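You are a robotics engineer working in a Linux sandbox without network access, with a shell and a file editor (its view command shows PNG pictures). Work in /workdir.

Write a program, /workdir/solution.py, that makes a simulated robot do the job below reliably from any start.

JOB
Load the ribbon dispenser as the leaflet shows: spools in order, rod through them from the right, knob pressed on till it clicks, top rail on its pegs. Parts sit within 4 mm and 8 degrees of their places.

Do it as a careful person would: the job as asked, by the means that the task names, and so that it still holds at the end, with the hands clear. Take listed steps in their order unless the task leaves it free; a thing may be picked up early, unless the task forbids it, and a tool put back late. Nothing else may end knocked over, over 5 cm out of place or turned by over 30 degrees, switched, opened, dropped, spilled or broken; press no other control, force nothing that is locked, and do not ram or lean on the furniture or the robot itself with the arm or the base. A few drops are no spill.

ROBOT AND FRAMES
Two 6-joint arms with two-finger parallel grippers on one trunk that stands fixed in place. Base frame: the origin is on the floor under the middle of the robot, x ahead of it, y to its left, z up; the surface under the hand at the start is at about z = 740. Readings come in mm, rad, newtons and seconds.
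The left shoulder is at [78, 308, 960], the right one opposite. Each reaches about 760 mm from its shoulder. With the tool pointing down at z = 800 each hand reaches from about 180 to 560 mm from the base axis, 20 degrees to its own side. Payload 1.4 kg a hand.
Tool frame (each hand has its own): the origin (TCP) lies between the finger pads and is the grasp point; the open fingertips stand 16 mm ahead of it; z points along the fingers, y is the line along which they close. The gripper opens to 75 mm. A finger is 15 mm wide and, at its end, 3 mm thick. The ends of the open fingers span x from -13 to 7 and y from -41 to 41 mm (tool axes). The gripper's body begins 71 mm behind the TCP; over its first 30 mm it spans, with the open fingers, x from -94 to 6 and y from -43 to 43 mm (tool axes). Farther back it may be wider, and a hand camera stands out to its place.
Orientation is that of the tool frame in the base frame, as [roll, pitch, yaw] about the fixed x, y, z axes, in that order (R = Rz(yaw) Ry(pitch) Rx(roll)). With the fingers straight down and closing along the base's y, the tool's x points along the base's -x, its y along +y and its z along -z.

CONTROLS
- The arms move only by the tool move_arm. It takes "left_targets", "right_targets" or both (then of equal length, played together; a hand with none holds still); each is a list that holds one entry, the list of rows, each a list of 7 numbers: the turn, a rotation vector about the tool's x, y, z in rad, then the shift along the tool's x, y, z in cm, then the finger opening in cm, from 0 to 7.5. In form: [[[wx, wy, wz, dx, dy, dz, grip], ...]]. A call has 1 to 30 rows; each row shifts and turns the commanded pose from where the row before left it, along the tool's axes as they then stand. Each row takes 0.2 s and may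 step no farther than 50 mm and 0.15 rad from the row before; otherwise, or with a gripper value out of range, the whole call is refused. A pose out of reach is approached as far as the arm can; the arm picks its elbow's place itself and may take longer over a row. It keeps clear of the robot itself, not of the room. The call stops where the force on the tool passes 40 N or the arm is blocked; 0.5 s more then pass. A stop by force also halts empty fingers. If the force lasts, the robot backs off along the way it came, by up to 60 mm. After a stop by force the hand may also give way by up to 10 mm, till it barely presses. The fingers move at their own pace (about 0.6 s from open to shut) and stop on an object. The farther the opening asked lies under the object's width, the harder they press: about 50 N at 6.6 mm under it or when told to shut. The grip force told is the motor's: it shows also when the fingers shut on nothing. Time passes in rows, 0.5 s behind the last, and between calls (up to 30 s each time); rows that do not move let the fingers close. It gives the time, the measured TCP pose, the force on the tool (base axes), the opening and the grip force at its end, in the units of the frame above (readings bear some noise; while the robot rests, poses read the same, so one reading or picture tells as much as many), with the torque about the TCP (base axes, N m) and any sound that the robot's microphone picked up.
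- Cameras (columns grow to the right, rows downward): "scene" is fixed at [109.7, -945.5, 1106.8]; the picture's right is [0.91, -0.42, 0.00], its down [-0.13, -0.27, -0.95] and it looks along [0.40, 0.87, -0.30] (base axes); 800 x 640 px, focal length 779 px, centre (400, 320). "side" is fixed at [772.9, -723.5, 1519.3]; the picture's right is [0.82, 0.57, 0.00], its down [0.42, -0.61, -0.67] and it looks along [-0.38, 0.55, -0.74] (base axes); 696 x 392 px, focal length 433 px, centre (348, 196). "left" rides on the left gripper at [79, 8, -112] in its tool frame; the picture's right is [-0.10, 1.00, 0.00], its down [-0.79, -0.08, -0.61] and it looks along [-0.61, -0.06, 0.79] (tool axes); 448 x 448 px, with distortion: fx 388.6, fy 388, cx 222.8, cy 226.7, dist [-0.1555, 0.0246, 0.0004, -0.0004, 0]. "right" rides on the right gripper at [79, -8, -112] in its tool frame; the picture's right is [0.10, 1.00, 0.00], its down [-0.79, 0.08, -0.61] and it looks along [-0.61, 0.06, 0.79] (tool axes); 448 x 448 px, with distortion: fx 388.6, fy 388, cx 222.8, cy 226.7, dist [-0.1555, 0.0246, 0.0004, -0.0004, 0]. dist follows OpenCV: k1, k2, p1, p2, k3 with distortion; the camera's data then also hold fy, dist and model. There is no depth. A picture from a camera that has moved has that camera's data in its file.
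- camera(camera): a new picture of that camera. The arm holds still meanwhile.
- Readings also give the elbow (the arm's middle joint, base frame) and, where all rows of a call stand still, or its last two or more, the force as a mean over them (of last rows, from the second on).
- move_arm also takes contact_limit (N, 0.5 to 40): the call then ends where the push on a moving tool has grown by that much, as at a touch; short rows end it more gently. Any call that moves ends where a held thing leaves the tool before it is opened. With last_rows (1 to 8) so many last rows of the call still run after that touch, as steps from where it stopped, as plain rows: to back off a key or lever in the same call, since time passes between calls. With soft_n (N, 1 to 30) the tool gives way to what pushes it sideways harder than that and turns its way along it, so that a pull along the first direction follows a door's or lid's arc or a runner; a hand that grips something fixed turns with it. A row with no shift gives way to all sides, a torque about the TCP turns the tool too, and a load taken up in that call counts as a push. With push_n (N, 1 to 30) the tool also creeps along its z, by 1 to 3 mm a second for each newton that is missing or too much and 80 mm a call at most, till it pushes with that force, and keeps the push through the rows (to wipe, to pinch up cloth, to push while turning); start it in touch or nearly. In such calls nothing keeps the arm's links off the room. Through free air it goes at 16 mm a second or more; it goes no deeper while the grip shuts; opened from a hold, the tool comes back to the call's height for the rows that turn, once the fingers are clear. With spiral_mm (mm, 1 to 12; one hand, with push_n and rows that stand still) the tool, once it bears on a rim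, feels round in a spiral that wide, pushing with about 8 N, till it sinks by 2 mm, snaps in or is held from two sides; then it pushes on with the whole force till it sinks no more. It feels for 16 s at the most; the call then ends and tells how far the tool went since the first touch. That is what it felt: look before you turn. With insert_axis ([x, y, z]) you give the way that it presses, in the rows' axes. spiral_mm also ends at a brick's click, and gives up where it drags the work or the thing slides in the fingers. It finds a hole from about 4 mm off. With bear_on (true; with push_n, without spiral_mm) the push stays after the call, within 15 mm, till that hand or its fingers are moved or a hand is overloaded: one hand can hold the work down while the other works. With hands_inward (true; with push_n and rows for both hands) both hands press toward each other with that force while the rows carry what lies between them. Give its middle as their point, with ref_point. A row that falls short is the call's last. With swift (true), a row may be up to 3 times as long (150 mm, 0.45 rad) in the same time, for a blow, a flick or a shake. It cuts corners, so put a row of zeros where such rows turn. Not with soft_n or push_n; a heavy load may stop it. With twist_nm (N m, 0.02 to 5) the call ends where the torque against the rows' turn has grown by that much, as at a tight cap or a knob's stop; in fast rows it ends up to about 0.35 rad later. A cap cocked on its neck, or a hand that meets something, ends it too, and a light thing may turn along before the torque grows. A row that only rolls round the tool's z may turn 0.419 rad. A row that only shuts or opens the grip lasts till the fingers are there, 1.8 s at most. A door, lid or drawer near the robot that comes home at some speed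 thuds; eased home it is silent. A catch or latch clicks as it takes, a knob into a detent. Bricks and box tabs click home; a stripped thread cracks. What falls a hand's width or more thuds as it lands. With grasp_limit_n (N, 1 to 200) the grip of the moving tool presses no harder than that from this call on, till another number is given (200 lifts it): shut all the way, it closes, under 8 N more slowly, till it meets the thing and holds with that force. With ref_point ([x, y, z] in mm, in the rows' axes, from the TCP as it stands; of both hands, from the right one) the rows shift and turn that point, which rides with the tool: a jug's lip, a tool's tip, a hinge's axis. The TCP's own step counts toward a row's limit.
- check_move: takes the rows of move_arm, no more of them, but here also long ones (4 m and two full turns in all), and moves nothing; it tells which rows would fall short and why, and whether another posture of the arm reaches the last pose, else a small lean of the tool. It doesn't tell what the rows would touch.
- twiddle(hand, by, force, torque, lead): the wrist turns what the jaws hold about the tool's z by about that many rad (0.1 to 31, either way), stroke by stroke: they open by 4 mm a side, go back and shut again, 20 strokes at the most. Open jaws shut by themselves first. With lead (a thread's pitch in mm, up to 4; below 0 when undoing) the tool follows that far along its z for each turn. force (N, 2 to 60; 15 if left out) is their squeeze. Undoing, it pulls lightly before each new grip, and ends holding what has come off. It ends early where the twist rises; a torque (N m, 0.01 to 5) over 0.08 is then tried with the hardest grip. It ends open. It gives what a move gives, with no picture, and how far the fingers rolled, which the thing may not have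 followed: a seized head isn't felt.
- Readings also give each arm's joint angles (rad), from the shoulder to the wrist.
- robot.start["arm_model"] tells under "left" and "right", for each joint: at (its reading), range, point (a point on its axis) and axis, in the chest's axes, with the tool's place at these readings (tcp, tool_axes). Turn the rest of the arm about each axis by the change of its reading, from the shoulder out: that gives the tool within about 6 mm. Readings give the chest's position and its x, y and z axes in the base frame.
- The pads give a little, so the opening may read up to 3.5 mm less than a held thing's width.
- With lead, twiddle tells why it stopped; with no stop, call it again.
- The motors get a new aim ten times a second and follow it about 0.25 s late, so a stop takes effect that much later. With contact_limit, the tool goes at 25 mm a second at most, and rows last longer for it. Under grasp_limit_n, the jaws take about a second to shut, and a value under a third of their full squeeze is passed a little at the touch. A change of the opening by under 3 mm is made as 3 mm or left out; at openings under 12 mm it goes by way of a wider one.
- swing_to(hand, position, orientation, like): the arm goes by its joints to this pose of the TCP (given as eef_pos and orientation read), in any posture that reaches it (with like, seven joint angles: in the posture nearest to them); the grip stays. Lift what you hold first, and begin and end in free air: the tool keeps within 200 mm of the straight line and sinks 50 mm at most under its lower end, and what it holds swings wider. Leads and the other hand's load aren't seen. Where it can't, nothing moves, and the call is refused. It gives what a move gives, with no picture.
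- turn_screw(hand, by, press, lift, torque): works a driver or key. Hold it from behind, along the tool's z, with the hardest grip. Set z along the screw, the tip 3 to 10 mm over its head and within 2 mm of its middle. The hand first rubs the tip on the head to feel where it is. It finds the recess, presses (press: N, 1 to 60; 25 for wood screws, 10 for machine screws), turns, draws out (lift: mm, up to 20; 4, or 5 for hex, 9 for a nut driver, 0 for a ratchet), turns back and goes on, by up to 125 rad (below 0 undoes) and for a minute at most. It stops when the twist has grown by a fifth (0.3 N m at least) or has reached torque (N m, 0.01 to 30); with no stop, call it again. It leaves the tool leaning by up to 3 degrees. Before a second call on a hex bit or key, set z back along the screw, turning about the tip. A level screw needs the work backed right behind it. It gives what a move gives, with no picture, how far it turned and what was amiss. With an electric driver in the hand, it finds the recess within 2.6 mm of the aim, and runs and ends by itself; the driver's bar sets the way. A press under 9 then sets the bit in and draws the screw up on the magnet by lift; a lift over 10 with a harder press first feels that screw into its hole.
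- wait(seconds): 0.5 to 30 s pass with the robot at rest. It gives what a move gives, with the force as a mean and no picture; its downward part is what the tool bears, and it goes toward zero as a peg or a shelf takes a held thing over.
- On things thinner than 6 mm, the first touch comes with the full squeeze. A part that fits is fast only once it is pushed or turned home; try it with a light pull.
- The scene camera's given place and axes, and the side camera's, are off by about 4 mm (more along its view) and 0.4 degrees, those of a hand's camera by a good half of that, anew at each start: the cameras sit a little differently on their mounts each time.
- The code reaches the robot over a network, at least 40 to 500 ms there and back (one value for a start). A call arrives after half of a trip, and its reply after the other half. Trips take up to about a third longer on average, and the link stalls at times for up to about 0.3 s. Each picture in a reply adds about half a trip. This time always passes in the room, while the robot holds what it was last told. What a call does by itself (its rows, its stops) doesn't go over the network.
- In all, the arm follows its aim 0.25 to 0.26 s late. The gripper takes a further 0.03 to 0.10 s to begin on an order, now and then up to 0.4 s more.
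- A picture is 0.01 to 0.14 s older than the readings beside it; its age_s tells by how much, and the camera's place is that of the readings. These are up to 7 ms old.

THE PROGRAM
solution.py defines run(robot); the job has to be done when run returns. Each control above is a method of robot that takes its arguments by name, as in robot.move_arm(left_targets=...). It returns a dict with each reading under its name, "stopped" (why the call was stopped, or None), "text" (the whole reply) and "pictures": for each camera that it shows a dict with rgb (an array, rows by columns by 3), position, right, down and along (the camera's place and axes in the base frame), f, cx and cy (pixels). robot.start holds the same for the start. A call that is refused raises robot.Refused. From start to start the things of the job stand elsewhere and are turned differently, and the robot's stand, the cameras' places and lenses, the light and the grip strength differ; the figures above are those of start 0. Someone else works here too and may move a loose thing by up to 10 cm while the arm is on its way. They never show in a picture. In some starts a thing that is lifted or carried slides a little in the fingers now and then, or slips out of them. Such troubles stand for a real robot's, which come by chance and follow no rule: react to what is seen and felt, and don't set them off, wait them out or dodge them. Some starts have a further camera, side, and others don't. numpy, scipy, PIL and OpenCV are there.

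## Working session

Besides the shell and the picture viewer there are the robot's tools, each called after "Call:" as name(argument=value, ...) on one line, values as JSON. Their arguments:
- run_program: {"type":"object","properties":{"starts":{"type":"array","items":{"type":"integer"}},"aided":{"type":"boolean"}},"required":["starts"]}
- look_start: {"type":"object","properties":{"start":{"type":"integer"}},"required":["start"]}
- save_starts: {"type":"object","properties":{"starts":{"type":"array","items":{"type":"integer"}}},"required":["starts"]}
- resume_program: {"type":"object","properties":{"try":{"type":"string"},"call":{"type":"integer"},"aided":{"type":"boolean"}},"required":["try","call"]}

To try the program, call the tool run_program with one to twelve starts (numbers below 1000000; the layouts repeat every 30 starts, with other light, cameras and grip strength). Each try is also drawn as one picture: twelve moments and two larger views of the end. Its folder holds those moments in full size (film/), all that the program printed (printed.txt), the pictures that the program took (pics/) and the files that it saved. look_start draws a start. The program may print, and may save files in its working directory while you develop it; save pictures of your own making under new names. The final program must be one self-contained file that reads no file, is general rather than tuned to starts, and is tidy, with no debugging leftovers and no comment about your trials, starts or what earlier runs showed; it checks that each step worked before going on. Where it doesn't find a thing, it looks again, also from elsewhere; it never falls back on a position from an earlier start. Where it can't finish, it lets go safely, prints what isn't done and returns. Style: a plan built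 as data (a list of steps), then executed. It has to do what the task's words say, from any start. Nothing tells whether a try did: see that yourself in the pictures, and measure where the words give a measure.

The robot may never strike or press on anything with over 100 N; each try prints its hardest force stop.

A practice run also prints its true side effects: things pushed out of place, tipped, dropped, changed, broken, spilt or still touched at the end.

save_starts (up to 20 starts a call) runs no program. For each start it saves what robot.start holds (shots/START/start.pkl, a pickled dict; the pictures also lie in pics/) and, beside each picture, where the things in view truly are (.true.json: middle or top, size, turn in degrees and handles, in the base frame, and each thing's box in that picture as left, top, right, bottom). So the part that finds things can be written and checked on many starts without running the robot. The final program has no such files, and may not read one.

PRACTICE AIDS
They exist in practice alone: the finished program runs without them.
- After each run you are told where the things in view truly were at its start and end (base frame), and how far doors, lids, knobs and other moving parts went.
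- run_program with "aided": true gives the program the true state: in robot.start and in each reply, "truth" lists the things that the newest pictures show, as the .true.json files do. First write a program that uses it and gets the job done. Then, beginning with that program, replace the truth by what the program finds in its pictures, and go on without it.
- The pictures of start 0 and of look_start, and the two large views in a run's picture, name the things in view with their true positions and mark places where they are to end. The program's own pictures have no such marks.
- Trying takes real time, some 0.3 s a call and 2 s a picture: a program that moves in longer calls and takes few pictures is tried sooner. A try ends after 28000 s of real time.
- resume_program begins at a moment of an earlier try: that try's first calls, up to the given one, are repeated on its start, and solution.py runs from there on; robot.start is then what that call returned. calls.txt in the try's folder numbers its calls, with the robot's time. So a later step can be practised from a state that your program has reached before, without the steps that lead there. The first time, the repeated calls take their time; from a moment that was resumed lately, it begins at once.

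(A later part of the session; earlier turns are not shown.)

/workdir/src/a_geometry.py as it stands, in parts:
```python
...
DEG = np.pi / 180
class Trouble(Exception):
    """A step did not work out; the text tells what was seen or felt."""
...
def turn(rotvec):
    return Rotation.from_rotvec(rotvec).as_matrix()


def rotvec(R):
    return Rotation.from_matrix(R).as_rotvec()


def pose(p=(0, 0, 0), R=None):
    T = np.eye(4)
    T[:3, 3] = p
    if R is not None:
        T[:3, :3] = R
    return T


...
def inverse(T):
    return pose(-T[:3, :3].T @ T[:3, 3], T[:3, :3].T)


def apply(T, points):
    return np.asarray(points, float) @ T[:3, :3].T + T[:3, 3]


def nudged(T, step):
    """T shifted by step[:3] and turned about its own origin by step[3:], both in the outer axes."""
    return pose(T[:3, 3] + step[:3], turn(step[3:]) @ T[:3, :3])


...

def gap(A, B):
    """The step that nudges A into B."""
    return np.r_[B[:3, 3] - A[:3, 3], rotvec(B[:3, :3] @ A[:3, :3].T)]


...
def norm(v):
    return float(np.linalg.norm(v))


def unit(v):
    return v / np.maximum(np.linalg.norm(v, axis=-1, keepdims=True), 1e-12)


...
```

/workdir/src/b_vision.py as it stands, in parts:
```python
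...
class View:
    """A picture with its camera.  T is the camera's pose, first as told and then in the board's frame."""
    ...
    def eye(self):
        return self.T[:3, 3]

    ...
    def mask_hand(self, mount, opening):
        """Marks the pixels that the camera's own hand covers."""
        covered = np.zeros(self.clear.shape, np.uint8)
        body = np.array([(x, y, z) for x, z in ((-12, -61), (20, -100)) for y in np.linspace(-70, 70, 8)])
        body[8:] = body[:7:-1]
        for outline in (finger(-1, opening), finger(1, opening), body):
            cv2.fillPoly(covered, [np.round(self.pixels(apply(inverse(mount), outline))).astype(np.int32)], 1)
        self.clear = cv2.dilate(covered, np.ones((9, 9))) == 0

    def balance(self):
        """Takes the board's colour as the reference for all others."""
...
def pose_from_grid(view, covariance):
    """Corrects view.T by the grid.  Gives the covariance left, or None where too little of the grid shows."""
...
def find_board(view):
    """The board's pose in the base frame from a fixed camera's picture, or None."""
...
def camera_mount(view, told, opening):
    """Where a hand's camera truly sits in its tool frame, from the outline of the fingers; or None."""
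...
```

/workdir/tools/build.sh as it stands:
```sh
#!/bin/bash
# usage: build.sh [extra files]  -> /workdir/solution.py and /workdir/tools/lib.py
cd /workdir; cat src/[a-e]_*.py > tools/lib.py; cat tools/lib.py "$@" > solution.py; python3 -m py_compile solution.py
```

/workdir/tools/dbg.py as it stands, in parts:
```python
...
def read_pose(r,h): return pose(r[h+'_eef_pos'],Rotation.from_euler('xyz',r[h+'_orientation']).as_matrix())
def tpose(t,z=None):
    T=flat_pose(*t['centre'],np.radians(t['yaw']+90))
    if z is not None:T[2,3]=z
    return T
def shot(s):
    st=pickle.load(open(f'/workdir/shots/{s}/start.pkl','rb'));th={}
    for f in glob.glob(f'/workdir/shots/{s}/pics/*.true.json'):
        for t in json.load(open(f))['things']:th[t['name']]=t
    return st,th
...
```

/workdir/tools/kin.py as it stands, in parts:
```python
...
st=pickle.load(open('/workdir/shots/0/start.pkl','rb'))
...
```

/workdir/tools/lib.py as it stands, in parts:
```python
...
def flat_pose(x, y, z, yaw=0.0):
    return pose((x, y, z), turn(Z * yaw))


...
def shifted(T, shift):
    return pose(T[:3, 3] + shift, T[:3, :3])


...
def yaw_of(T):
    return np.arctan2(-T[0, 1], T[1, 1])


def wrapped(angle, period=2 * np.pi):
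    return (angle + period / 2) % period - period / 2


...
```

View /workdir/start0/pics/000_scene.png

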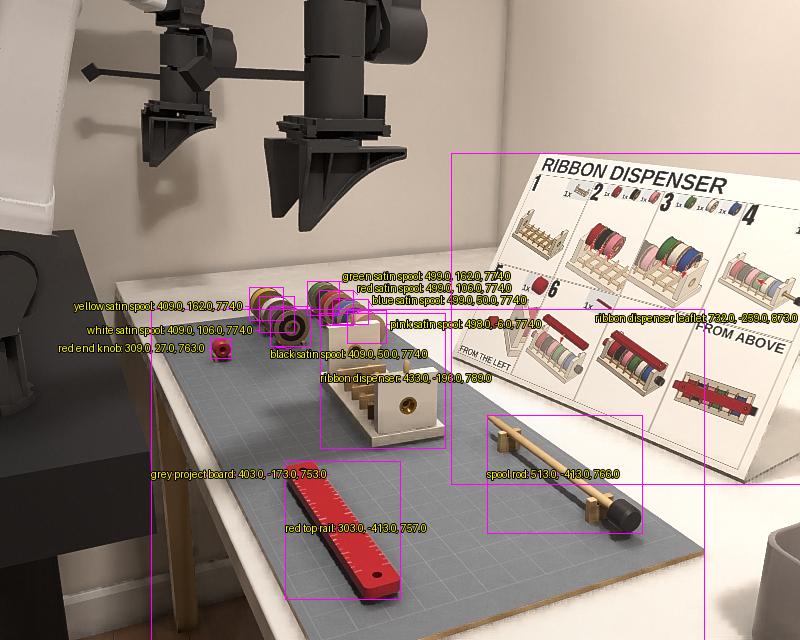

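```bash
cd /workdir && python3 - <<'E'
import re
s=open('src/a_geometry.py').read()
s=s.replace("    return Rotation.from_rotvec(rotvec).as_matrix()","    return cv2.Rodrigues(np.asarray(rotvec, float))[0]")
s=s.replace('''def gap(A, B):''','''def carried(lever):
    """The matrix that turns a small step of a body into that of its point at the end of the lever."""
    return np.block([[np.eye(3), np.cross(lever, np.eye(3))], [np.zeros((3, 3)), np.eye(3)]])


def gap(A, B):''')
open('src/a_geometry.py','w').write(s)
s=open('src/b_vision.py').read()
s=s.replace("((-12, -61), (20, -100))","((-8, -52), (20, -100))")
open('src/b_vision.py','w').write(s)
E
cat > src/c_arm.py <<'E'


# --------------------------------------------------------------------------------------------- the arms

OPEN = 75.0
AS_MM = np.array([1, 1, 1, 200, 200, 200])


class Chain:
    """An arm's joints as the robot describes them, in the base frame."""

    def __init__(self, model, chest):
        self.used = np.linalg.norm(model["axis"], axis=1) > 0.5
        self.rest, self.range, points, axes = (np.array(model[key], float)[self.used]
                                               for key in ("at", "range", "point", "axis"))
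        self.points, self.axes = points + chest, unit(axes)
        self.tool = pose(np.add(model["tcp"], chest), turn(rotvec(np.transpose(model["tool_axes"]))))

    def forward(self, q):
        """The tool's pose, and how it moves with each joint."""
        T, points, axes = np.eye(4), [], []
        for point, axis, angle in zip(self.points, self.axes, q - self.rest):
            points.append(apply(T, point))
            axes.append(T[:3, :3] @ axis)
            R = turn(axis * angle)
            T = T @ pose(point - R @ point, R)
        T = T @ self.tool
        return T, np.c_[np.cross(axes, T[:3, 3] - points), axes].T


def solve_joints(forward, target, q, limits):
    """The joint angles near q at which forward gives the target, or None."""
    for _ in range(40):
        T, J = forward(q)
        error, J = gap(T, target) * AS_MM, J * AS_MM[:, None]
        if norm(error) < 0.02:
            return q
        step = np.linalg.solve(J.T @ J + 25 * np.eye(6), J.T @ error)
        q = np.clip(q + step * min(1, 0.5 / np.abs(step).max()), *limits.T)
    return None


class Calibration:
    """Where a hand truly is for given joint angles: a Kalman filter that learns from the hand's pictures.

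    Its state has six rows: the stand's offset, the joints' zeros, their sag, their slack, the tool's
    offset, and what is left over, which fades as the hand moves on.
    """
    LEFT_OVER = np.array([0.5, 0.5, 0.5, 0.002, 0.002, 0.002])

    def __init__(self, chain, board):
        self.chain, self.board = chain, board
        self.state = np.array([(0, 0, 4, 0, -DEG, 0), np.zeros(6), np.array([0, 0.6, -0.3, 1.1, 0.9, 0.1]) * DEG,
                               np.array([-0.1, 0, 0, 0, -0.1, -0.1]) * DEG, np.zeros(6), np.zeros(6)])
        doubt = np.r_[10, 10, 5, 0.01, 0.01, 0.02, [0.022] * 6, [0.01] * 6, [0.0012] * 6,
                      2, 2, 2, 0.012, 0.012, 0.012, self.LEFT_OVER]
        self.covariance = np.diag(doubt ** 2)

    @property
    def slack(self):
        return self.state[3]

    def load(self, q):
        return -self.chain.forward(q)[1][2] / 400

    def forward(self, q):
        stand, zero, sag, _, tool, left_over = self.state
        T, J = self.chain.forward(q + zero + sag * self.load(q))
        frame = nudged(np.eye(4), stand) @ inverse(self.board)
        return nudged(frame @ T @ nudged(np.eye(4), tool), left_over), np.kron(np.eye(2), frame[:3, :3]) @ J

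    def sensitivity(self, q, way, eye):
        """How the pose of the hand's camera depends on the state."""
        T, J = self.forward(q)
        return carried(eye - T[:3, 3]) @ np.c_[carried(T[:3, 3]), J, J * self.load(q), J * way,
                                               np.kron(np.eye(2), T[:3, :3]), np.eye(6)]

    def fade(self, distance):
        kept = np.exp(-distance / 60)
        scale = np.r_[np.ones(30), [kept] * 6]
        self.state[5] *= kept
        self.covariance *= np.outer(scale, scale)
        self.covariance[30:, 30:] += np.diag(self.LEFT_OVER ** 2 * (1 - kept ** 2))

    def learn(self, view, q, way):
        """Corrects the view's pose and the state by the grid in the picture; tells whether it could."""
        H, expected = self.sensitivity(q, way, view.eye), view.T
        before = H @ self.covariance @ H.T + np.diag(np.square(0.3 * self.LEFT_OVER))
        after = pose_from_grid(view, before)
        if after is not None:
            gain = self.covariance @ H.T @ np.linalg.inv(before)
            self.state += (gain @ gap(expected, view.T)).reshape(6, 6)
            self.covariance -= gain @ (before - after) @ gain.T
        return after is not None


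class Arm:
    """One arm, steered by where its hand truly is.  The aim leads each joint by its friction."""

    def __init__(self, robot, name, board):
        self.robot, self.name, self.side = robot, name, 1 if name == "left" else -1
        self.chain = Chain(robot.start["arm_model"][name], robot.start["chest position"])
        self.calibration = Calibration(self.chain, board)
        self.friction, self.bias = np.array([0.26, 0.7, 0.6, 0.46, 0.45, 0.44]) * DEG, np.zeros(6)
        self.motors, self.way, self.lead = self.chain.rest, np.zeros(6), np.zeros(6)
        self.read(robot.start)
        self.aim, self.grip = self.told, OPEN
        self.mount = inverse(self.told) @ View(robot.start["pictures"][name]).T

    def read(self, reply):
        value = {key.removeprefix(self.name + "_"): item for key, item in reply.items()}
        self.told = pose(value["eef_pos"], Rotation.from_euler("xyz", value["orientation"]).as_matrix())
        self.opening, self.force = value["grip_width"], np.array(value["force"])
        rounded = np.array(value["joint angles"])[self.chain.used]
        T, J = self.chain.forward(rounded)
        J = J * AS_MM[:, None]
        motors = rounded + np.linalg.solve(J.T @ J + 100 * np.eye(6), J.T @ (gap(T, self.told) * AS_MM))
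        self.calibration.fade(norm(J @ (motors - self.motors)) + 0.5)
        self.way = np.clip(self.way + (motors - self.motors) / (0.1 * DEG), -1, 1)
        self.motors = motors

    @property
    def joints(self):
        return self.motors + self.calibration.slack * self.way

    @property
    def T(self):
        return self.calibration.forward(self.joints)[0]

    def look(self):
        """A new picture from the hand's camera, placed in the board's frame."""
        return self.place(View(self.robot.camera(camera=self.name)["pictures"][self.name]))

    def place(self, view):
        view.T = self.T @ self.mount
        view.mask_hand(self.mount, self.opening)
        view.on_grid = self.calibration.learn(view, self.joints, self.way)
        view.balance()
        return view

    def solve(self, target, near=None, margin=0.06):
        return solve_joints(self.calibration.forward, target, self.chain.rest if near is None else near,
                            self.chain.range + (margin, -margin))

    def line(self, target, step):
        """Joint angles along the straight way to the target, at most step mm apart and slowing at the end."""
        start, q, path = self.T, self.joints, []
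        whole = gap(start, target)
        for share in eased(max(norm(whole[:3]), norm(whole[3:]) * 300), step):
            q = self.solve(nudged(start, share * whole), q, margin=0.02)
            if q is None:
                raise Trouble(f"the {self.name} hand can't reach far enough")
            path.append(q)
        return path

    def rows(self, path):
        rows, last = [], self.joints
        for q in path:
            self.lead = np.clip(self.lead + (q - last) / (0.02 * DEG), -1, 1)
            aim = self.chain.forward(q + self.bias + (self.friction - self.calibration.slack) * self.lead)[0]
            step = inverse(self.aim) @ aim
            rows.append([*rotvec(step[:3, :3]).tolist(), *(step[:3, 3] / 10).tolist(), self.grip / 10])
            self.aim, last = aim, q
        return rows

    def adapt(self, wanted, before):
        """Learns the friction from how far each joint fell short after a move through free air."""
        short = np.clip(wanted - self.joints, -0.6 * DEG, 0.6 * DEG) * (np.abs(wanted - before) > 0.04 * DEG)
        self.bias += 0.45 * short
        self.friction = np.maximum(self.friction + 0.3 * short * self.lead, 0)


def eased(length, step):
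    """Shares of a way, at most step mm apart, that start and end gently."""
    count = int(np.ceil(1.5 * length / step + 0.5))
    times = np.arange(1, count + 1) / count
    return times * times * (3 - 2 * times)
E
cat > tools/t_ekf.py <<'E'
from dbg import *
class Rb: pass
for run in ('0','5','18'):
    log=pickle.load(open(f'/workdir/runs/004_start{run}/log.pkl','rb'));st=log[0]['start'];rb=Rb();rb.start=st
    th={t['name']:t for t in st['truth']};Bt=tpose(th['grey project board'],746)
    B=find_board(View(st['pictures']['scene']));print('run',run,gap(Bt,B)*U)
    for h in('left','right'):
        a=Arm(rb,h,B);v=View(st['pictures'][h]);a.mount=camera_mount(v,a.mount,a.opening);E=[];t0=time.time();n=0;ims=[]
        for i,e in enumerate(log[1:]):
            if e['h']!=h:continue
            a.read(e['r'])
            if e['c'] is None or i<12 or norm(e['cmd'][:3,3]-read_pose(st,h)[:3,3])<1 or norm(e['cmd'][:3,3]-[300,-400,950])<1:continue
            p=a.T;v=a.place(View(e['c']['pictures'][h]));d=gap(p,a.T)*U;n+=1
            if v.on_grid:E.append(d)
            if n<5 or not v.on_grid or np.abs(d[:3]).max()>2:print('  ',h,n,v.on_grid,d)
        Tt=inverse(Bt)@tpose(th['ribbon dispenser'],746)
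        print(h,'innov sd',np.array(E[5:]).std(0),'t/pic %.2f'%((time.time()-t0)/n));print((a.calibration.state*np.array([U,[57.3]*6,[57.3]*6,[57.3]*6,U,U])).round(1).tolist())
E
tools/build.sh && cd tools && python3 t_ekf.py
```

```text
run 0 [-3. -9.  0.  0.  0.  0.]
   left 1 True [ 3.49  3.27 -0.96  4.19  2.3  -0.12]
   left 2 True [ 1.22  2.8   3.18  0.43 -0.08  0.53]
   left 3 True [-1.17  1.75 -2.29  0.3   0.19  0.01]
   left 4 True [ 0.26 -3.43 -0.22 -0.15  0.06  0.04]
   left 12 True [ 0.08 -3.14  0.26 -0.01  0.2  -0.09]
   left 15 True [-0.85 -2.67  0.01 -0.08  0.06 -0.27]
left innov sd [0.58 1.1  0.46 0.13 0.09 0.09] t/pic 0.14
[[10.4, -14.0, 0.6, -0.1, -0.9, -0.6], [-0.2, 0.3, 0.1, 4.3, 1.6, 0.2], [0.0, 0.4, -0.4, 1.6, 0.9, 0.1], [-0.1, -0.0, 0.0, 0.0, -0.1, -0.0], [-0.0, -0.3, -0.1, 0.0, 0.1, -0.1], [0.0, 0.0, -0.0, 0.0, -0.0, 0.0]]
   right 1 True [ 2.69 -5.16 -2.17  0.81  0.75  1.76]
   right 2 True [ 0.57 -3.36 -3.69 -1.28  0.88  0.15]
   right 3 True [0.51 0.71 0.03 0.02 0.1  0.01]
   right 4 True [ 1.65  0.59  0.17 -0.11  0.01 -0.02]
right innov sd [0.6  0.43 0.45 0.07 0.12 0.06] t/pic 0.14
[[8.4, -7.7, 2.9, -0.0, -1.0, 0.2], [-0.1, 0.2, 0.3, 1.9, -0.5, -1.6], [0.0, 0.6, -0.2, 1.3, 1.2, 0.1], [-0.1, -0.0, 0.0, -0.0, -0.1, -0.0], [0.2, -0.3, -0.7, 0.1, 0.1, -0.5], [-0.0, -0.0, 0.0, 0.0, -0.0, -0.0]]
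run 5 [ 4.2   0.73  0.    0.    0.   -1.5 ]
   left 1 True [11.95  2.08 -2.63  1.39 -1.36 -2.89]
   left 2 True [-0.18 -0.33  0.69  0.02  0.16 -0.07]
   left 3 True [-0.8  -0.6  -0.39  0.04  0.1   0.02]
   left 4 True [ 0.64 -0.72  0.84 -0.08  0.07  0.06]
left innov sd [0.42 0.53 0.26 0.09 0.1  0.08] t/pic 0.13
[[9.4, -1.0, 3.8, 0.0, -1.0, -0.9], [0.4, 0.2, 0.4, 0.0, 1.2, -1.7], [0.0, 0.6, -0.4, 1.4, 1.0, -0.0], [-0.1, -0.0, -0.0, -0.0, -0.1, -0.0], [-0.5, 0.2, -0.8, -0.0, 0.1, 0.5], [-0.0, -0.0, -0.0, -0.0, -0.0, -0.0]]
   right 1 True [ 3.9   4.25 -1.11  0.21  0.14  1.98]
   right 2 True [ 6.75 -2.76 -0.9   0.19 -0.19 -0.09]
   right 3 True [ 0.04  0.7   0.17  0.01 -0.06  0.07]
   right 4 True [ 0.08 -0.99 -0.2   0.15 -0.   -0.03]
right innov sd [0.31 0.42 0.29 0.09 0.08 0.06] t/pic 0.14
[[4.9, 6.0, 5.0, -0.1, -0.9, -0.4], [-0.6, 0.3, 0.5, -0.7, -0.2, -2.3], [0.0, 0.5, -0.3, 1.2, 1.1, 0.1], [-0.1, -0.0, 0.0, 0.0, -0.1, -0.0], [-0.3, -0.6, -0.6, 0.1, -0.2, -0.6], [-0.0, -0.0, -0.0, 0.0, 0.0, -0.0]]
run 18 [2.3  7.03 0.   0.   0.   0.5 ]
   left 1 True [ 6.63  6.32 -1.9   0.7  -0.93 -0.65]
   left 2 True [-0.94  1.29 -0.79  0.08  0.06  0.02]
   left 3 True [-0.08 -0.37  0.64 -0.07  0.    0.1 ]
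   left 4 True [-0.27  0.23 -0.06 -0.07  0.12  0.11]
left innov sd [0.4  0.59 0.31 0.06 0.08 0.09] t/pic 0.13
[[3.2, 3.6, 4.8, -0.1, -1.2, -0.2], [-0.2, 0.4, 0.6, -0.3, 0.8, -0.6], [0.0, 0.6, -0.5, 1.2, 0.9, 0.1], [-0.1, -0.0, 0.0, -0.0, -0.1, -0.0], [-0.5, 0.2, -1.5, -0.1, -0.0, 0.2], [-0.0, -0.0, -0.0, 0.0, -0.0, 0.0]]
   right 1 True [ 6.92  9.83  1.32  2.91 -2.24  1.93]
   right 2 True [-2.83  1.37 -1.22 -0.07  1.36  0.01]
   right 3 True [ 0.39  0.1   1.78 -0.53 -0.1   0.1 ]
   right 4 True [ 0.72 -0.4  -1.19 -0.18  0.11  0.09]
right innov sd [0.49 0.29 0.36 0.07 0.09 0.07] t/pic 0.14
[[2.7, 1.6, 2.8, -0.3, -0.8, -0.5], [-0.2, -0.3, 1.0, -1.7, -3.1, -2.3], [0.0, 0.6, -0.5, 1.1, 1.0, 0.1], [-0.1, -0.0, 0.0, -0.0, -0.1, -0.0], [-0.1, -0.6, -0.3, 0.1, -0.0, -0.6], [0.0, -0.0, -0.0, -0.0, -0.0, -0.0]]
```

```bash
cd /workdir && python3 - <<'E'
s=open('src/c_arm.py').read()
s=s.replace("doubt = np.r_[10, 10, 5, 0.01, 0.01, 0.02, [0.022] * 6, [0.01] * 6, [0.0012] * 6,\n                      2, 2, 2, 0.012, 0.012, 0.012, self.LEFT_OVER]",
"doubt = np.r_[10, 10, 4, 0.007, 0.007, 0.02, [0.012] * 3, [0.04] * 3, [0.007] * 6, [0.0012] * 6,\n                      1.5, 1.5, 1.5, 0.008, 0.008, 0.008, self.LEFT_OVER]")
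s=s.replace('''

def eased(length, step):''','''
    def move(self, target, step=35.0, within=None):
        """Goes straight to the target through free air, and then nearer till it is within so many mm."""
        for _ in range(5):
            path, before = self.line(target, step), self.joints
            play({self: path})
            self.adapt(path[-1], before)
            if within is None or norm(gap(self.T, target) * AS_MM / (1, 1, 1, 2, 2, 2)) < within:
                break

    def travel(self, target):
        """Goes to the target by the joints' shortest way."""
        before, after = self.joints, self.solve(target)
        if after is None:
            raise Trouble(f"the {self.name} hand can't reach far enough")
        shares = eased(max(500 * np.abs(after - before)[:3].max(), 300 * np.abs(after - before).sum()), 40)
        play({self: [before + share * (after - before) for share in shares]})
        self.adapt(after, before)

    def set_grip(self, opening, **options):
        self.grip = opening
        return call({self: [[0, 0, 0, 0, 0, 0, opening / 10]] * 2}, **options)


def call(rows, **options):
    """One call of move_arm with the rows of one arm or of both."""
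    robot = next(iter(rows)).robot
    reply = robot.move_arm(**{f"{arm.name}_targets": [part] for arm, part in rows.items()}, **options)
    for arm in rows:
        arm.read(reply)
    if reply["stopped"]:
        for arm in rows:
            arm.aim = arm.told
        raise Trouble(f"the move was stopped: {reply['stopped']}")
    return reply


def play(paths, **options):
    """Takes the arms along their paths of joint angles together; gives the text of the replies."""
    count = max(map(len, paths.values()))
    rows = {arm: arm.rows(path + path[-1:] * (count - len(path))) for arm, path in paths.items()}
    return " ".join(call({arm: part[k:k + 30] for arm, part in rows.items()}, **options)["text"]
                    for k in range(0, count, 30))


def hand_pose(place, yaw, tilt=0.0, lean=0.0):
    """Fingers down, with the camera looking along yaw; tilt swings them that way, lean to its left."""
    return pose(place, turn(Z * yaw) @ turn(X * lean) @ turn(Y * (np.pi - tilt)))


def eased(length, step):''')
open('src/c_arm.py','w').write(s)
E
cat > tmp/exp1.py <<'E'


import pickle
np.set_printoptions(precision=2,suppress=True,linewidth=170)
U=np.array([1,1,1,57.3,57.3,57.3])
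def run(robot):
    B=find_board(View(robot.start['pictures']['scene']))
    arms={h:Arm(robot,h,B) for h in('left','right')}
    th={t['name']:t for t in robot.start['truth']}
    tp=lambda t:flat_pose(*t['centre'][:2],746,np.radians(t['yaw']+90))
    D=inverse(tp(th['grey project board']))@tp(th['ribbon dispenser']);print('disp',D[:3,3],yaw_of(D)/DEG)
    rng=np.random.default_rng(1)
    for h,a in arms.items():
        a.mount=camera_mount(View(robot.start['pictures'][h]),a.mount,a.opening)
        for p,yaw,tilt in(((-60,270,190),0,-20),((-40,250,150),-90,0),((-20,150,150),-70,20)):
            T=hand_pose((p[0],p[1]*a.side,p[2]),yaw*DEG*a.side,tilt*DEG);a.travel(T);b=a.T;v=a.look();print(h,'travel',gap(b,T)*U,'look',v.on_grid,gap(b,a.T)*U)
        if h=='left':
            T0=T
            for d in(30,30,30,10,10,10,3,3,3,1,1,1,1,30,30):
                T=nudged(T0,np.r_[unit(rng.normal(size=3))*d,0,0,0]);E=[]
                for k in range(4):
                    a.move(T,step=15);E.append(gap(a.T,T)*U)
                    if norm(E[-1][:3])<.3:break
                b=a.T;a.look();print(d,[round(norm(e[:3]),2) for e in E],[round(norm(e[3:]),2) for e in E],'look',gap(b,a.T)*U)
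            print('fric',a.friction/DEG,'bias',a.bias/DEG)
            q=a.motors;r=robot.wait(seconds=5);a.read(r);print('creep',(a.motors-q)/DEG)
            r=robot.swing_to(hand=h,position=a.aim[:3,3].tolist(),orientation=Rotation.from_matrix(a.aim[:3,:3]).as_euler('xyz').tolist());q=a.motors;a.read(r);print('swing',(a.motors-q)/DEG,r['text'])
            for d in(30,30,30,30):
                T=nudged(T0,np.r_[unit(rng.normal(size=3))*d,0,0,0]);a.move(T,step=15);print(d,gap(a.T,T)*U)
            print('fric',a.friction/DEG,'bias',a.bias/DEG)
            a.travel(hand_pose((-100,430,200),0))
    a=arms['right']
    yaw=wrapped(yaw_of(D),np.pi);G=hand_pose(apply(D,(-6,0,38)),yaw)
    a.travel(shifted(G,Z*100));a.look();a.move(shifted(G,Z*20),within=.7);a.look();a.move(G,step=10,within=.7)
    r=a.set_grip(0,grasp_limit_n=25);print(r['text'])
    a.move(shifted(G,Z*15),step=10);print(gap(a.T,G)*U);a.look()
    G2=hand_pose(apply(D,(-6,0,38))+[-20,30,0],yaw+(70 if yaw<0 else 60)*DEG)
    a.move(shifted(G2,Z*15),step=20);a.look();a.move(G2,step=5);r=a.set_grip(75);a.move(shifted(G2,Z*110));a.look()
E
tools/build.sh tmp/exp1.py && echo ok
```

```text
ok
```

Call:
run_program(starts=[0], aided=true)

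```text
start 0: the program crashed; ended at 0 s after 0 calls; force stops 0; side effects: none; picture: runs/005_start0/film.png
truly, at the start (base frame, mm): ribbon dispenser middle [433.0, -196.0, 789.0], turned 86.0 degrees; red satin spool middle [499.0, 106.0, 774.0], turned -115.0 degrees; black satin spool middle [409.0, 50.0, 774.0], turned -114.0 degrees; pink satin spool middle [498.0, -6.0, 774.0], turned -113.0 degrees; green satin spool middle [499.0, 162.0, 774.0], turned -116.0 degrees; white satin spool middle [409.0, 106.0, 774.0], turned -115.0 degrees; blue satin spool middle [499.0, 50.0, 774.0], turned -114.0 degrees; spool rod middle [513.0, -413.0, 766.0], turned -180.0 degrees; red top rail middle [303.0, -413.0, 757.0], turned -90.0 degrees; red end knob middle [309.0, 27.0, 763.0], turned -90.0 degrees; grey project board middle [403.0, -173.0, 753.0], turned -90.0 degrees; yellow satin spool middle [409.0, 162.0, 774.0], turned -116.0 degrees; ribbon dispenser leaflet middle [732.0, -259.0, 873.0], turned -78.0 degrees
truly, at the end (base frame, mm): ribbon dispenser middle [433.0, -196.0, 789.0], turned 86.0 degrees; red satin spool middle [499.0, 106.0, 774.0], turned -115.0 degrees; black satin spool middle [409.0, 50.0, 774.0], turned -114.0 degrees; pink satin spool middle [498.0, -6.0, 774.0], turned -113.0 degrees; green satin spool middle [499.0, 162.0, 774.0], turned -116.0 degrees; white satin spool middle [409.0, 106.0, 774.0], turned -115.0 degrees; blue satin spool middle [499.0, 50.0, 774.0], turned -114.0 degrees; spool rod middle [513.0, -413.0, 766.0], turned -180.0 degrees; red top rail middle [303.0, -413.0, 757.0], turned -90.0 degrees; red end knob middle [309.0, 27.0, 763.0], turned -90.0 degrees; grey project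 board middle [403.0, -173.0, 753.0], turned -90.0 degrees; yellow satin spool middle [409.0, 162.0, 774.0], turned -116.0 degrees; ribbon dispenser leaflet middle [732.0, -259.0, 873.0], turned -78.0 degrees
disp [ 30. -23.   0.] 176.0
Traceback (most recent call last):
  File "solution.py", line 873, in run
    T=hand_pose((p[0],p[1]*a.side,p[2]),yaw*DEG*a.side,tilt*DEG);a.travel(T);b=a.T;v=a.look();print(h,'travel',gap(b,T)*U,'look',v.on_grid,gap(b,a.T)*U)
                                                                 ~~~~~~~~^^^
  File "solution.py", line 817, in travel
    raise Trouble(f"the {self.name} hand can't reach far enough")
<run_path>.Trouble: the left hand can't reach far enough
```

```bash
cd /workdir && cat > tools/reach.py <<'E'
from dbg import *
class Rb: pass
def arms_of(s):
    st,th=shot(s);rb=Rb();rb.start=st;B=tpose(th['grey project board'],746)
    return {h:Arm(rb,h,B) for h in('left','right')},B,th
if __name__=='__main__':
    A=[arms_of(s) for s in range(30)]
    print(A[0][0]['left'].chain.range)
    print([tuple(B[:2,3].astype(int).tolist()) for a,B,_ in A])
    def n(h,p,yaw,tilt,lean=0): return sum(a[h].solve(hand_pose(p,yaw*DEG,tilt*DEG,lean*DEG)) is not None for a,B,_ in A)
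    for z in(120,160,200):
        print('look z',z,[(t,n('left',(-80,270,z),0,t),n('right',(-80,-270,z),0,t)) for t in(-20,-10,0,10)])
    for p in((95,167),(95,335),(5,223)):
      for tilt in (0,22,32):
        print('spool',p,tilt,[(l,n('left',(*p,36),-90,tilt,l),n('left',(*p,110),-90,tilt,l)) for l in(0,15,30,45)])
E
cd tools && python3 reach.py
```

```text
[[-2.58  3.02]
 [-1.54  2.06]
 [ 0.03  3.05]
 [-1.54  1.54]
 [ 0.03  3.11]
 [-2.06  2.06]]
[(403, -173), (376, -144), (361, -99), (485, -10), (386, -50), (386, -151), (388, -53), (438, -144), (491, -27), (428, -209), (412, -41), (433, -15), (475, -47), (448, -185), (375, -56), (384, -10), (408, -194), (377, -23), (377, -115), (380, -105), (380, -152), (472, -9), (391, -132), (312, -49), (478, -38), (380, -122), (365, -83), (377, -129), (386, -59), (426, -63)]
look z 120 [(-20, 26, 28), (-10, 30, 30), (0, 30, 30), (10, 30, 30)]
look z 160 [(-20, 20, 22), (-10, 30, 30), (0, 30, 30), (10, 30, 30)]
look z 200 [(-20, 2, 3), (-10, 21, 23), (0, 30, 30), (10, 30, 30)]
spool (95, 167) 0 [(0, 18, 12), (15, 27, 26), (30, 30, 30), (45, 30, 30)]
spool (95, 167) 22 [(0, 24, 21), (15, 30, 30), (30, 30, 30), (45, 30, 30)]
spool (95, 167) 32 [(0, 29, 25), (15, 30, 30), (30, 30, 30), (45, 30, 30)]
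spool (95, 335) 0 [(0, 29, 25), (15, 30, 30), (30, 30, 30), (45, 30, 30)]
spool (95, 335) 22 [(0, 29, 25), (15, 30, 30), (30, 30, 30), (45, 30, 30)]
spool (95, 335) 32 [(0, 28, 25), (15, 30, 30), (30, 30, 30), (45, 30, 30)]
spool (5, 223) 0 [(0, 30, 30), (15, 30, 30), (30, 30, 30), (45, 30, 30)]
spool (5, 223) 22 [(0, 30, 30), (15, 30, 30), (30, 30, 30), (45, 29, 30)]
spool (5, 223) 32 [(0, 30, 30), (15, 30, 30), (30, 30, 30), (45, 29, 29)]
```

```bash
cd /workdir && sed -i 's/((-60,270,190),0,-20)/((-80,270,160),0,-10)/' tmp/exp1.py && tools/build.sh tmp/exp1.py
```

```text
(no output)
```

Call:
run_program(starts=[0], aided=true)

```text
start 0: the program ran to its end; ended at 184 s after 119 calls; force stops 0; side effects: none; picture: runs/006_start0/film.png
truly, at the start (base frame, mm): ribbon dispenser middle [433.0, -196.0, 789.0], turned 86.0 degrees; red satin spool middle [499.0, 106.0, 774.0], turned -115.0 degrees; black satin spool middle [409.0, 50.0, 774.0], turned -114.0 degrees; pink satin spool middle [498.0, -6.0, 774.0], turned -113.0 degrees; green satin spool middle [499.0, 162.0, 774.0], turned -116.0 degrees; white satin spool middle [409.0, 106.0, 774.0], turned -115.0 degrees; blue satin spool middle [499.0, 50.0, 774.0], turned -114.0 degrees; spool rod middle [513.0, -413.0, 766.0], turned -180.0 degrees; red top rail middle [303.0, -413.0, 757.0], turned -90.0 degrees; red end knob middle [309.0, 27.0, 763.0], turned -90.0 degrees; grey project board middle [403.0, -173.0, 753.0], turned -90.0 degrees; yellow satin spool middle [409.0, 162.0, 774.0], turned -116.0 degrees; ribbon dispenser leaflet middle [732.0, -259.0, 873.0], turned -78.0 degrees
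truly, at the end (base frame, mm): ribbon dispenser middle [415.0, -173.0, 789.0], turned 157.0 degrees; red satin spool middle [499.0, 106.0, 774.0], turned -47.0 degrees; black satin spool middle [409.0, 50.0, 774.0], turned -45.0 degrees; pink satin spool middle [498.0, -6.0, 774.0], turned -44.0 degrees; green satin spool middle [499.0, 162.0, 774.0], turned -48.0 degrees; white satin spool middle [409.0, 106.0, 774.0], turned -47.0 degrees; blue satin spool middle [499.0, 50.0, 774.0], turned -45.0 degrees; spool rod middle [513.0, -413.0, 766.0], turned -180.0 degrees; red top rail middle [303.0, -413.0, 757.0], turned -90.0 degrees; red end knob middle [309.0, 27.0, 763.0], turned -91.0 degrees; grey project board middle [403.0, -173.0, 753.0], turned -90.0 degrees; yellow satin spool middle [409.0, 162.0, 774.0], turned -48.0 degrees; ribbon dispenser leaflet middle [732.0, -259.0, 873.0], turned -78.0 degrees
.02 -0.02]
30 [1.99, 0.43, 0.72, 0.5] [0.15, 0.18, 0.29, 0.11] look [ 0.33  0.47 -0.61  0.09  0.07  0.08]
30 [1.6, 2.45, 1.12, 5.16] [0.27, 0.43, 0.05, 0.78] look [ 0.11 -0.67  1.15 -0.15 -0.02 -0.12]
fric [0.28 0.85 0.28 0.17 0.34 0.28] bias [ 0.04 -0.21 -0.09 -0.17 -0.01  0.09]
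creep [-0.1   0.11 -0.41  0.09 -0.12 -0.06]
swing [ 0.04 -0.   -0.02  0.02  0.01  0.03] time: 108.5
left_eef_pos: [375.8, -65.5, 899.2]
left_orientation: [-3.131, 0.428, 1.915]
left_force: [-2.0, 0.1, -0.4]
left_wrist_torque: [0.01, -0.02, -0.02]
left_grip_width: 74.9
left_finger_force: 0.1
left_joint angles: [0.833, 0.642, 0.0, 1.304, 0.799, 1.401, -0.363]
left_elbow: [180.0, 168.0, 1171.1]
right_eef_pos: [336.7, -205.2, 978.5]
right_orientation: [3.131, 0.005, -3.14]
right_force: [0.4, 0.1, -0.2]
right_wrist_torque: [0.03, -0.02, -0.01]
right_grip_width: 74.9
right_finger_force: 0.1
right_joint angles: [0.283, 0.23, 0.0, 1.571, 1.332, 1.562, 0.283]
right_elbow: [136.9, -277.0, 1217.2]
chest position: [-0.0, 0.1, 960.0]
chest axes: [[1.0, 0.0, 0.0], [0.0, 1.0, 0.0], [0.0, 0.0, 1.0]]
30 [ 0.01  1.53 -1.94  0.12  0.26 -0.22]
30 [-0.65 -0.4   1.57  0.21  0.14 -0.01]
30 [-0.62  0.85 -0.38 -0.07  0.26 -0.1 ]
30 [-0.5  -1.01 -0.75  0.11  0.14  0.07]
fric [0.23 0.89 0.68 0.42 0.26 0.26] bias [ 0.01  0.   -0.25  0.16 -0.14  0.01]
right travel [ 1.65  0.97  2.33 -0.07 -0.28 -0.2 ] look True [ 1.85 -4.84  0.2   1.74  1.97  2.13]
right travel [-0.88 -0.26 -0.8  -0.29  0.11  0.14] look True [-1.38 -0.66 -0.63  0.08  0.05 -0.14]
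right travel [-2.51  0.93 -2.45  0.35  0.59 -0.05] look True [ 1.24 -1.05 -0.84 -0.18 -0.12 -0.18]
time: 168.1
left_eef_pos: [298.8, 253.5, 945.5]
left_orientation: [-3.099, 0.056, -3.137]
left_force: [0.6, 0.2, 0.8]
left_mean force: [0.87, -0.6, 0.11]
left_wrist_torque: [0.01, 0.01, -0.01]
left_grip_width: 74.9
left_finger_force: 0.0
left_joint angles: [0.143, 0.009, 0.0, 1.946, 1.126, 1.538, 0.148]
left_elbow: [81.9, 296.9, 1224.0]
right_eef_pos: [441.5, -191.3, 784.4]
right_orientation: [3.128, 0.037, 3.04]
right_force: [-3.0, -1.4, 1.2]
right_mean force: [-3.03, -1.09, 0.61]
right_wrist_torque: [0.01, -0.08, -0.04]
right_grip_width: 56.7
right_finger_force: 24.6
right_joint angles: [0.241, 0.787, 0.0, 1.522, 0.794, 1.571, 0.342]
right_elbow: [261.1, -250.9, 1147.0]
right joints allow a turn about the tool's z of: [1.745, -2.443]
chest position: [-0.0, 0.1, 960.0]
chest axes: [[1.0, 0.0, 0.0], [0.0, 1.0, 0.0], [0.0, 0.0, 1.0]]
[ 0.79  1.14 -6.27  0.03 -0.37  0.11]
```

```bash
cd /workdir && head -24 runs/006_start0/printed.txt; head -40 runs/006_start0/calls.txt | cut -c1-150; ls runs/006_start0/pics | head
```

```text
disp [ 30. -23.   0.] 176.0
left travel [-2.12  1.32 -0.55  0.27  0.49  0.03] look True [ 3.7   0.66  1.17  3.84  2.91 -0.31]
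left travel [ 0.51 -2.24  2.01 -0.5  -0.3  -0.02] look True [-0.02  1.56 -0.99  0.19  0.41 -0.02]
left travel [ 0.48  0.38  0.33 -0.07 -0.07  0.18] look True [-0.09  0.63  0.64  0.04 -0.06  0.2 ]
30 [0.8, 0.52, 0.63, 0.5] [0.2, 0.17, 0.26, 0.1] look [ 0.07 -0.06  0.4  -0.05 -0.23  0.04]
30 [1.25, 1.1, 0.54, 0.7] [0.5, 0.37, 0.34, 0.08] look [-0.48 -0.73 -0.03 -0.05  0.02 -0.18]
30 [1.72, 1.11, 3.28, 2.64] [0.1, 0.08, 0.29, 0.37] look [-0.14  0.03  0.21  0.02  0.04 -0.03]
10 [1.14, 0.69, 1.04, 1.06] [0.22, 0.16, 0.37, 0.25] look [-0.56 -0.18 -0.47  0.03  0.   -0.04]
10 [0.85, 0.67, 0.68, 1.36] [0.14, 0.18, 0.26, 0.14] look [ 0.52 -0.4   0.3  -0.05 -0.06  0.03]
10 [1.42, 1.08, 0.93, 1.39] [0.45, 0.22, 0.21, 0.36] look [ 0.1   0.88 -0.33  0.05  0.01  0.1 ]
3 [1.11, 0.57, 0.57, 0.35] [0.37, 0.16, 0.16, 0.44] look [-0.39  0.31 -0.53  0.12  0.08 -0.03]
3 [3.76, 2.46, 1.07, 1.72] [0.2, 0.27, 0.5, 0.48] look [ 0.3  -0.23  0.56 -0.07 -0.1  -0.06]
3 [2.32, 2.02, 0.44, 0.53] [0.33, 0.54, 0.19, 0.2] look [-0.34 -0.6  -0.02 -0.07  0.02  0.  ]
1 [1.39, 0.7, 1.6, 1.25] [0.32, 0.13, 0.13, 0.35] look [ 0.12  0.69 -0.04  0.07  0.01  0.05]
1 [1.47, 0.81, 0.82, 1.29] [0.09, 0.18, 0.22, 0.14] look [-0.22  0.19 -0.22  0.08  0.05 -0.01]
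1 [0.83, 1.83, 0.79, 1.8] [0.13, 0.38, 0.27, 0.4] look [ 0.15 -0.14  0.48 -0.06 -0.02  0.02]
1 [2.43, 1.48, 1.32, 1.75] [0.43, 0.17, 0.37, 0.35] look [-0.35 -0.67  0.5  -0.08 -0.02 -0.02]
30 [1.99, 0.43, 0.72, 0.5] [0.15, 0.18, 0.29, 0.11] look [ 0.33  0.47 -0.61  0.09  0.07  0.08]
30 [1.6, 2.45, 1.12, 5.16] [0.27, 0.43, 0.05, 0.78] look [ 0.11 -0.67  1.15 -0.15 -0.02 -0.12]
fric [0.28 0.85 0.28 0.17 0.34 0.28] bias [ 0.04 -0.21 -0.09 -0.17 -0.01  0.09]
creep [-0.1   0.11 -0.41  0.09 -0.12 -0.06]
swing [ 0.04 -0.   -0.02  0.02  0.01  0.03] time: 108.5
left_eef_pos: [375.8, -65.5, 899.2]
left_orientation: [-3.131, 0.428, 1.915]
1 11.7 s move_arm
2 12.9 s move_arm
3 13.2 s camera
4 19.2 s move_arm
5 19.6 s camera
6 23.3 s move_arm
7 23.7 s camera
8 25.6 s move_arm
9 26.7 s move_arm
10 27.8 s move_arm
11 28.8 s move_arm
12 29.1 s camera
13 31.3 s move_arm
14 32.4 s move_arm
15 33.4 s move_arm
16 34.5 s move_arm
17 34.8 s camera
18 36.5 s move_arm
19 37.5 s move_arm
20 38.7 s move_arm
21 39.7 s move_arm
22 40.0 s camera
23 42.0 s move_arm
24 43.2 s move_arm
25 44.2 s move_arm
26 45.3 s move_arm
27 45.6 s camera
28 47.4 s move_arm
29 48.4 s move_arm
30 49.5 s move_arm
31 50.8 s move_arm
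32 51.1 s camera
33 52.9 s move_arm
34 53.9 s move_arm
35 55.0 s move_arm
36 56.0 s move_arm
37 56.4 s camera
38 58.0 s move_arm
39 59.0 s move_arm
40 60.1 s move_arm
000_left.json
000_left.png
000_right.json
000_right.png
000_scene.json
000_scene.png
000_side.json
000_side.png
004_left.json
004_left.png
```

View /workdir/runs/006_start0/film.png

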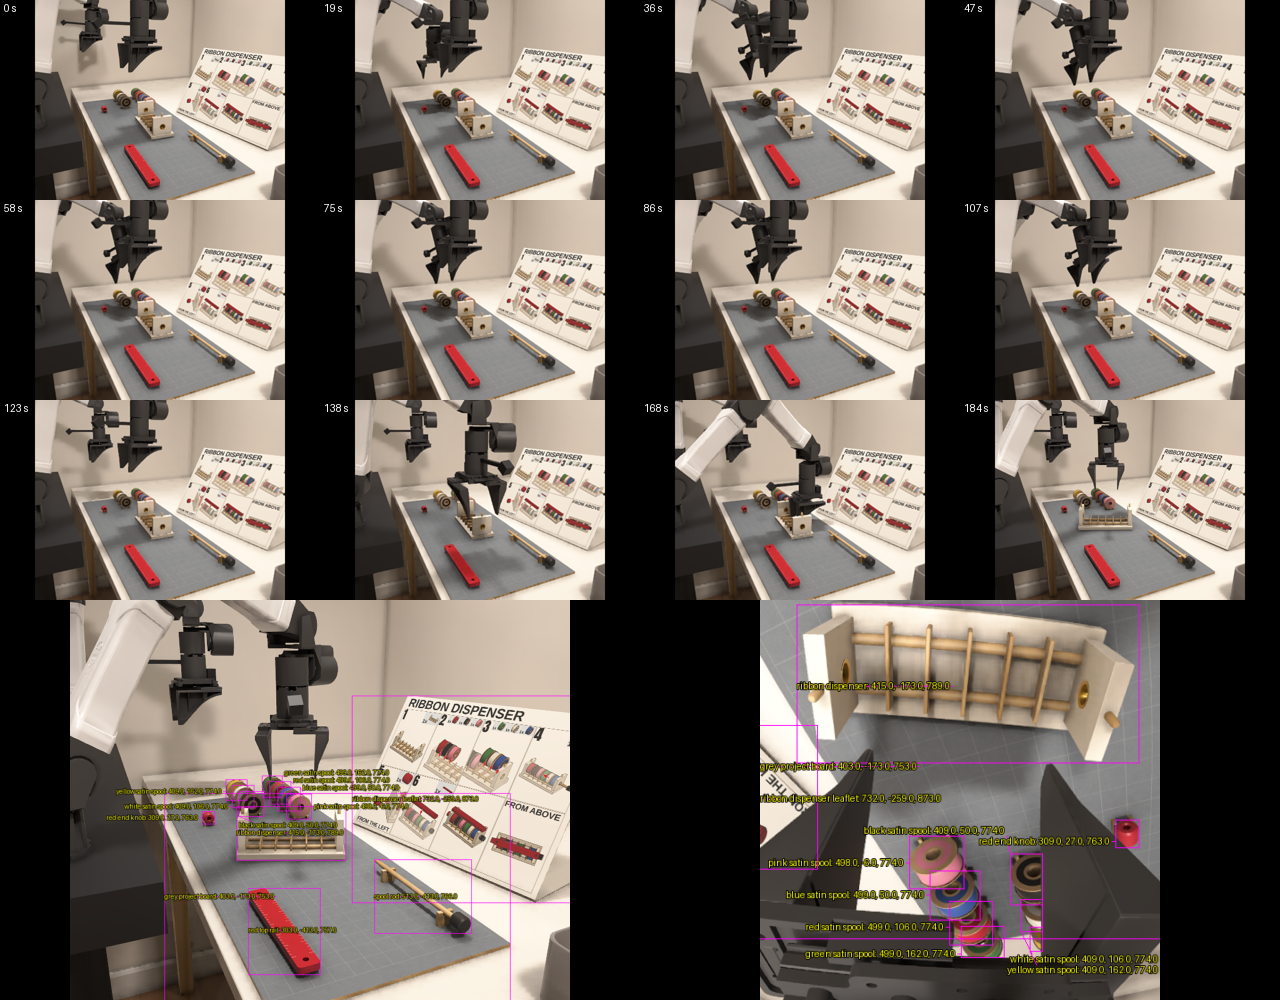

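```bash
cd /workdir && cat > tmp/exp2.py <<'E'


import pickle
def run(robot):
    B=flat_pose(403,-100,746)
    a=Arm(robot,'left',B);L=[]
    a.travel(hand_pose((0,250,150),-90*DEG,20*DEG))
    r=robot.swing_to(hand='left',position=a.aim[:3,3].tolist(),orientation=Rotation.from_matrix(a.aim[:3,:3]).as_euler('xyz').tolist());a.read(r)
    q0=solve_joints(a.chain.forward,a.aim,a.motors,a.chain.range)
    def cmd(tag,qs):
        rows=[]
        for q in qs:
            aim=a.chain.forward(q0+q*DEG*np.array([1,1,1,1,1,1]))[0];s=inverse(a.aim)@aim;rows.append([*rotvec(s[:3,:3]).tolist(),*(s[:3,3]/10).tolist(),7.5]);a.aim=aim
        r=call({a:rows});L.append((tag,r['time'],qs[-1],(a.motors-q0)/DEG));return qs[-1]
    def wait(tag,q,s=.5):
        r=robot.wait(seconds=s);a.read(r);L.append((tag,r['time'],q,(a.motors-q0)/DEG))
    cmd('pre',[-1,-2]);
    for q in np.arange(-1.8,.61,.2): cmd('up',[q])
    for s in(.5,.5,1,2,4): wait('w',q,s)
    for q in np.arange(.4,-1.7,-.2): cmd('down',[q])
    for s in(.5,.5,1,2,4): wait('w',q,s)
    for tq in(2,-2):
        q=cmd('step',[0,tq])
        for s in(.5,.5,1,2,4): wait('w',q,s)
    for tq in(1,-1):
        q=cmd('slow',list(np.linspace(-2*tq,2*tq,20)))
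        for s in(.5,1,4): wait('w',q,s)
    for c in(0,1,-1,-.5):
        q=cmd('dither',[c+(-1)**k*A for k,A in enumerate(np.linspace(1.4,0,16))])
        for s in(.5,4): wait('w',q,s)
    pickle.dump(L,open('log.pkl','wb'))
E
tools/build.sh tmp/exp2.py
```

```text
(no output)
```

Call:
run_program(starts=[0], aided=true)

```text
start 0: the program crashed; ended at 112 s after 58 calls; force stops 0; side effects: none; picture: runs/007_start0/film.png
truly, at the start (base frame, mm): ribbon dispenser middle [433.0, -196.0, 789.0], turned 86.0 degrees; red satin spool middle [499.0, 106.0, 774.0], turned -115.0 degrees; black satin spool middle [409.0, 50.0, 774.0], turned -114.0 degrees; pink satin spool middle [498.0, -6.0, 774.0], turned -113.0 degrees; green satin spool middle [499.0, 162.0, 774.0], turned -116.0 degrees; white satin spool middle [409.0, 106.0, 774.0], turned -115.0 degrees; blue satin spool middle [499.0, 50.0, 774.0], turned -114.0 degrees; spool rod middle [513.0, -413.0, 766.0], turned -180.0 degrees; red top rail middle [303.0, -413.0, 757.0], turned -90.0 degrees; red end knob middle [309.0, 27.0, 763.0], turned -90.0 degrees; grey project board middle [403.0, -173.0, 753.0], turned -90.0 degrees; yellow satin spool middle [409.0, 162.0, 774.0], turned -116.0 degrees; ribbon dispenser leaflet middle [732.0, -259.0, 873.0], turned -78.0 degrees
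truly, at the end (base frame, mm): ribbon dispenser middle [433.0, -196.0, 789.0], turned 86.0 degrees; red satin spool middle [499.0, 106.0, 774.0], turned -115.0 degrees; black satin spool middle [409.0, 50.0, 774.0], turned -114.0 degrees; pink satin spool middle [498.0, -6.0, 774.0], turned -113.0 degrees; green satin spool middle [499.0, 162.0, 774.0], turned -116.0 degrees; white satin spool middle [409.0, 106.0, 774.0], turned -115.0 degrees; blue satin spool middle [499.0, 50.0, 774.0], turned -114.0 degrees; spool rod middle [513.0, -413.0, 766.0], turned -180.0 degrees; red top rail middle [303.0, -413.0, 757.0], turned -90.0 degrees; red end knob middle [309.0, 27.0, 763.0], turned -90.0 degrees; yellow satin spool middle [409.0, 162.0, 774.0], turned -116.0 degrees; grey project board middle [403.0, -173.0, 753.0], turned -90.0 degrees; ribbon dispenser leaflet middle [732.0, -259.0, 873.0], turned -78.0 degrees
Traceback (most recent call last):
  File "solution.py", line 886, in run
    q=cmd('dither',[c+(-1)**k*A for k,A in enumerate(np.linspace(1.4,0,16))])
  File "solution.py", line 871, in cmd
    r=call({a:rows});L.append((tag,r['time'],qs[-1],(a.motors-q0)/DEG));return qs[-1]
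  File "solution.py", line 830, in call
    reply = robot.move_arm(**{f"{arm.name}_targets": [part] for arm, part in rows.items()}, **options)
Refused: row 1 steps farther than a row can; nothing moved
```

```bash
cd /workdir && python3 - <<'E'
import pickle,numpy as np
np.set_printoptions(precision=2,suppress=True,linewidth=170,floatmode='fixed',sign=' ')
for t,tm,q,m in pickle.load(open('runs/007_start0/log.pkl','rb')): print(t.ljust(6),'%5.1f %5.2f'%(tm,q),m, q-m)
E
```

```text
Traceback (most recent call last):
  File "<stdin>", line 3, in <module>
FileNotFoundError: [Errno 2] No such file or directory: 'runs/007_start0/log.pkl'
```

```bash
cd /workdir && sed -i 's/np.array(\[1,1,1,1,1,1\])/np.array([1,1,-1,1,1,1])/; s/(a.motors-q0)\/DEG))/(a.motors-q0)\/DEG*[1,1,-1,1,1,1]))/g; s/for c in(0,1,-1,-.5):/for c in(0,.7,0,-.5):/; s/np.linspace(1.4,0,16)/np.linspace(1.2,0,16)/' tmp/exp2.py && tools/build.sh tmp/exp2.py
```

```text
(no output)
```

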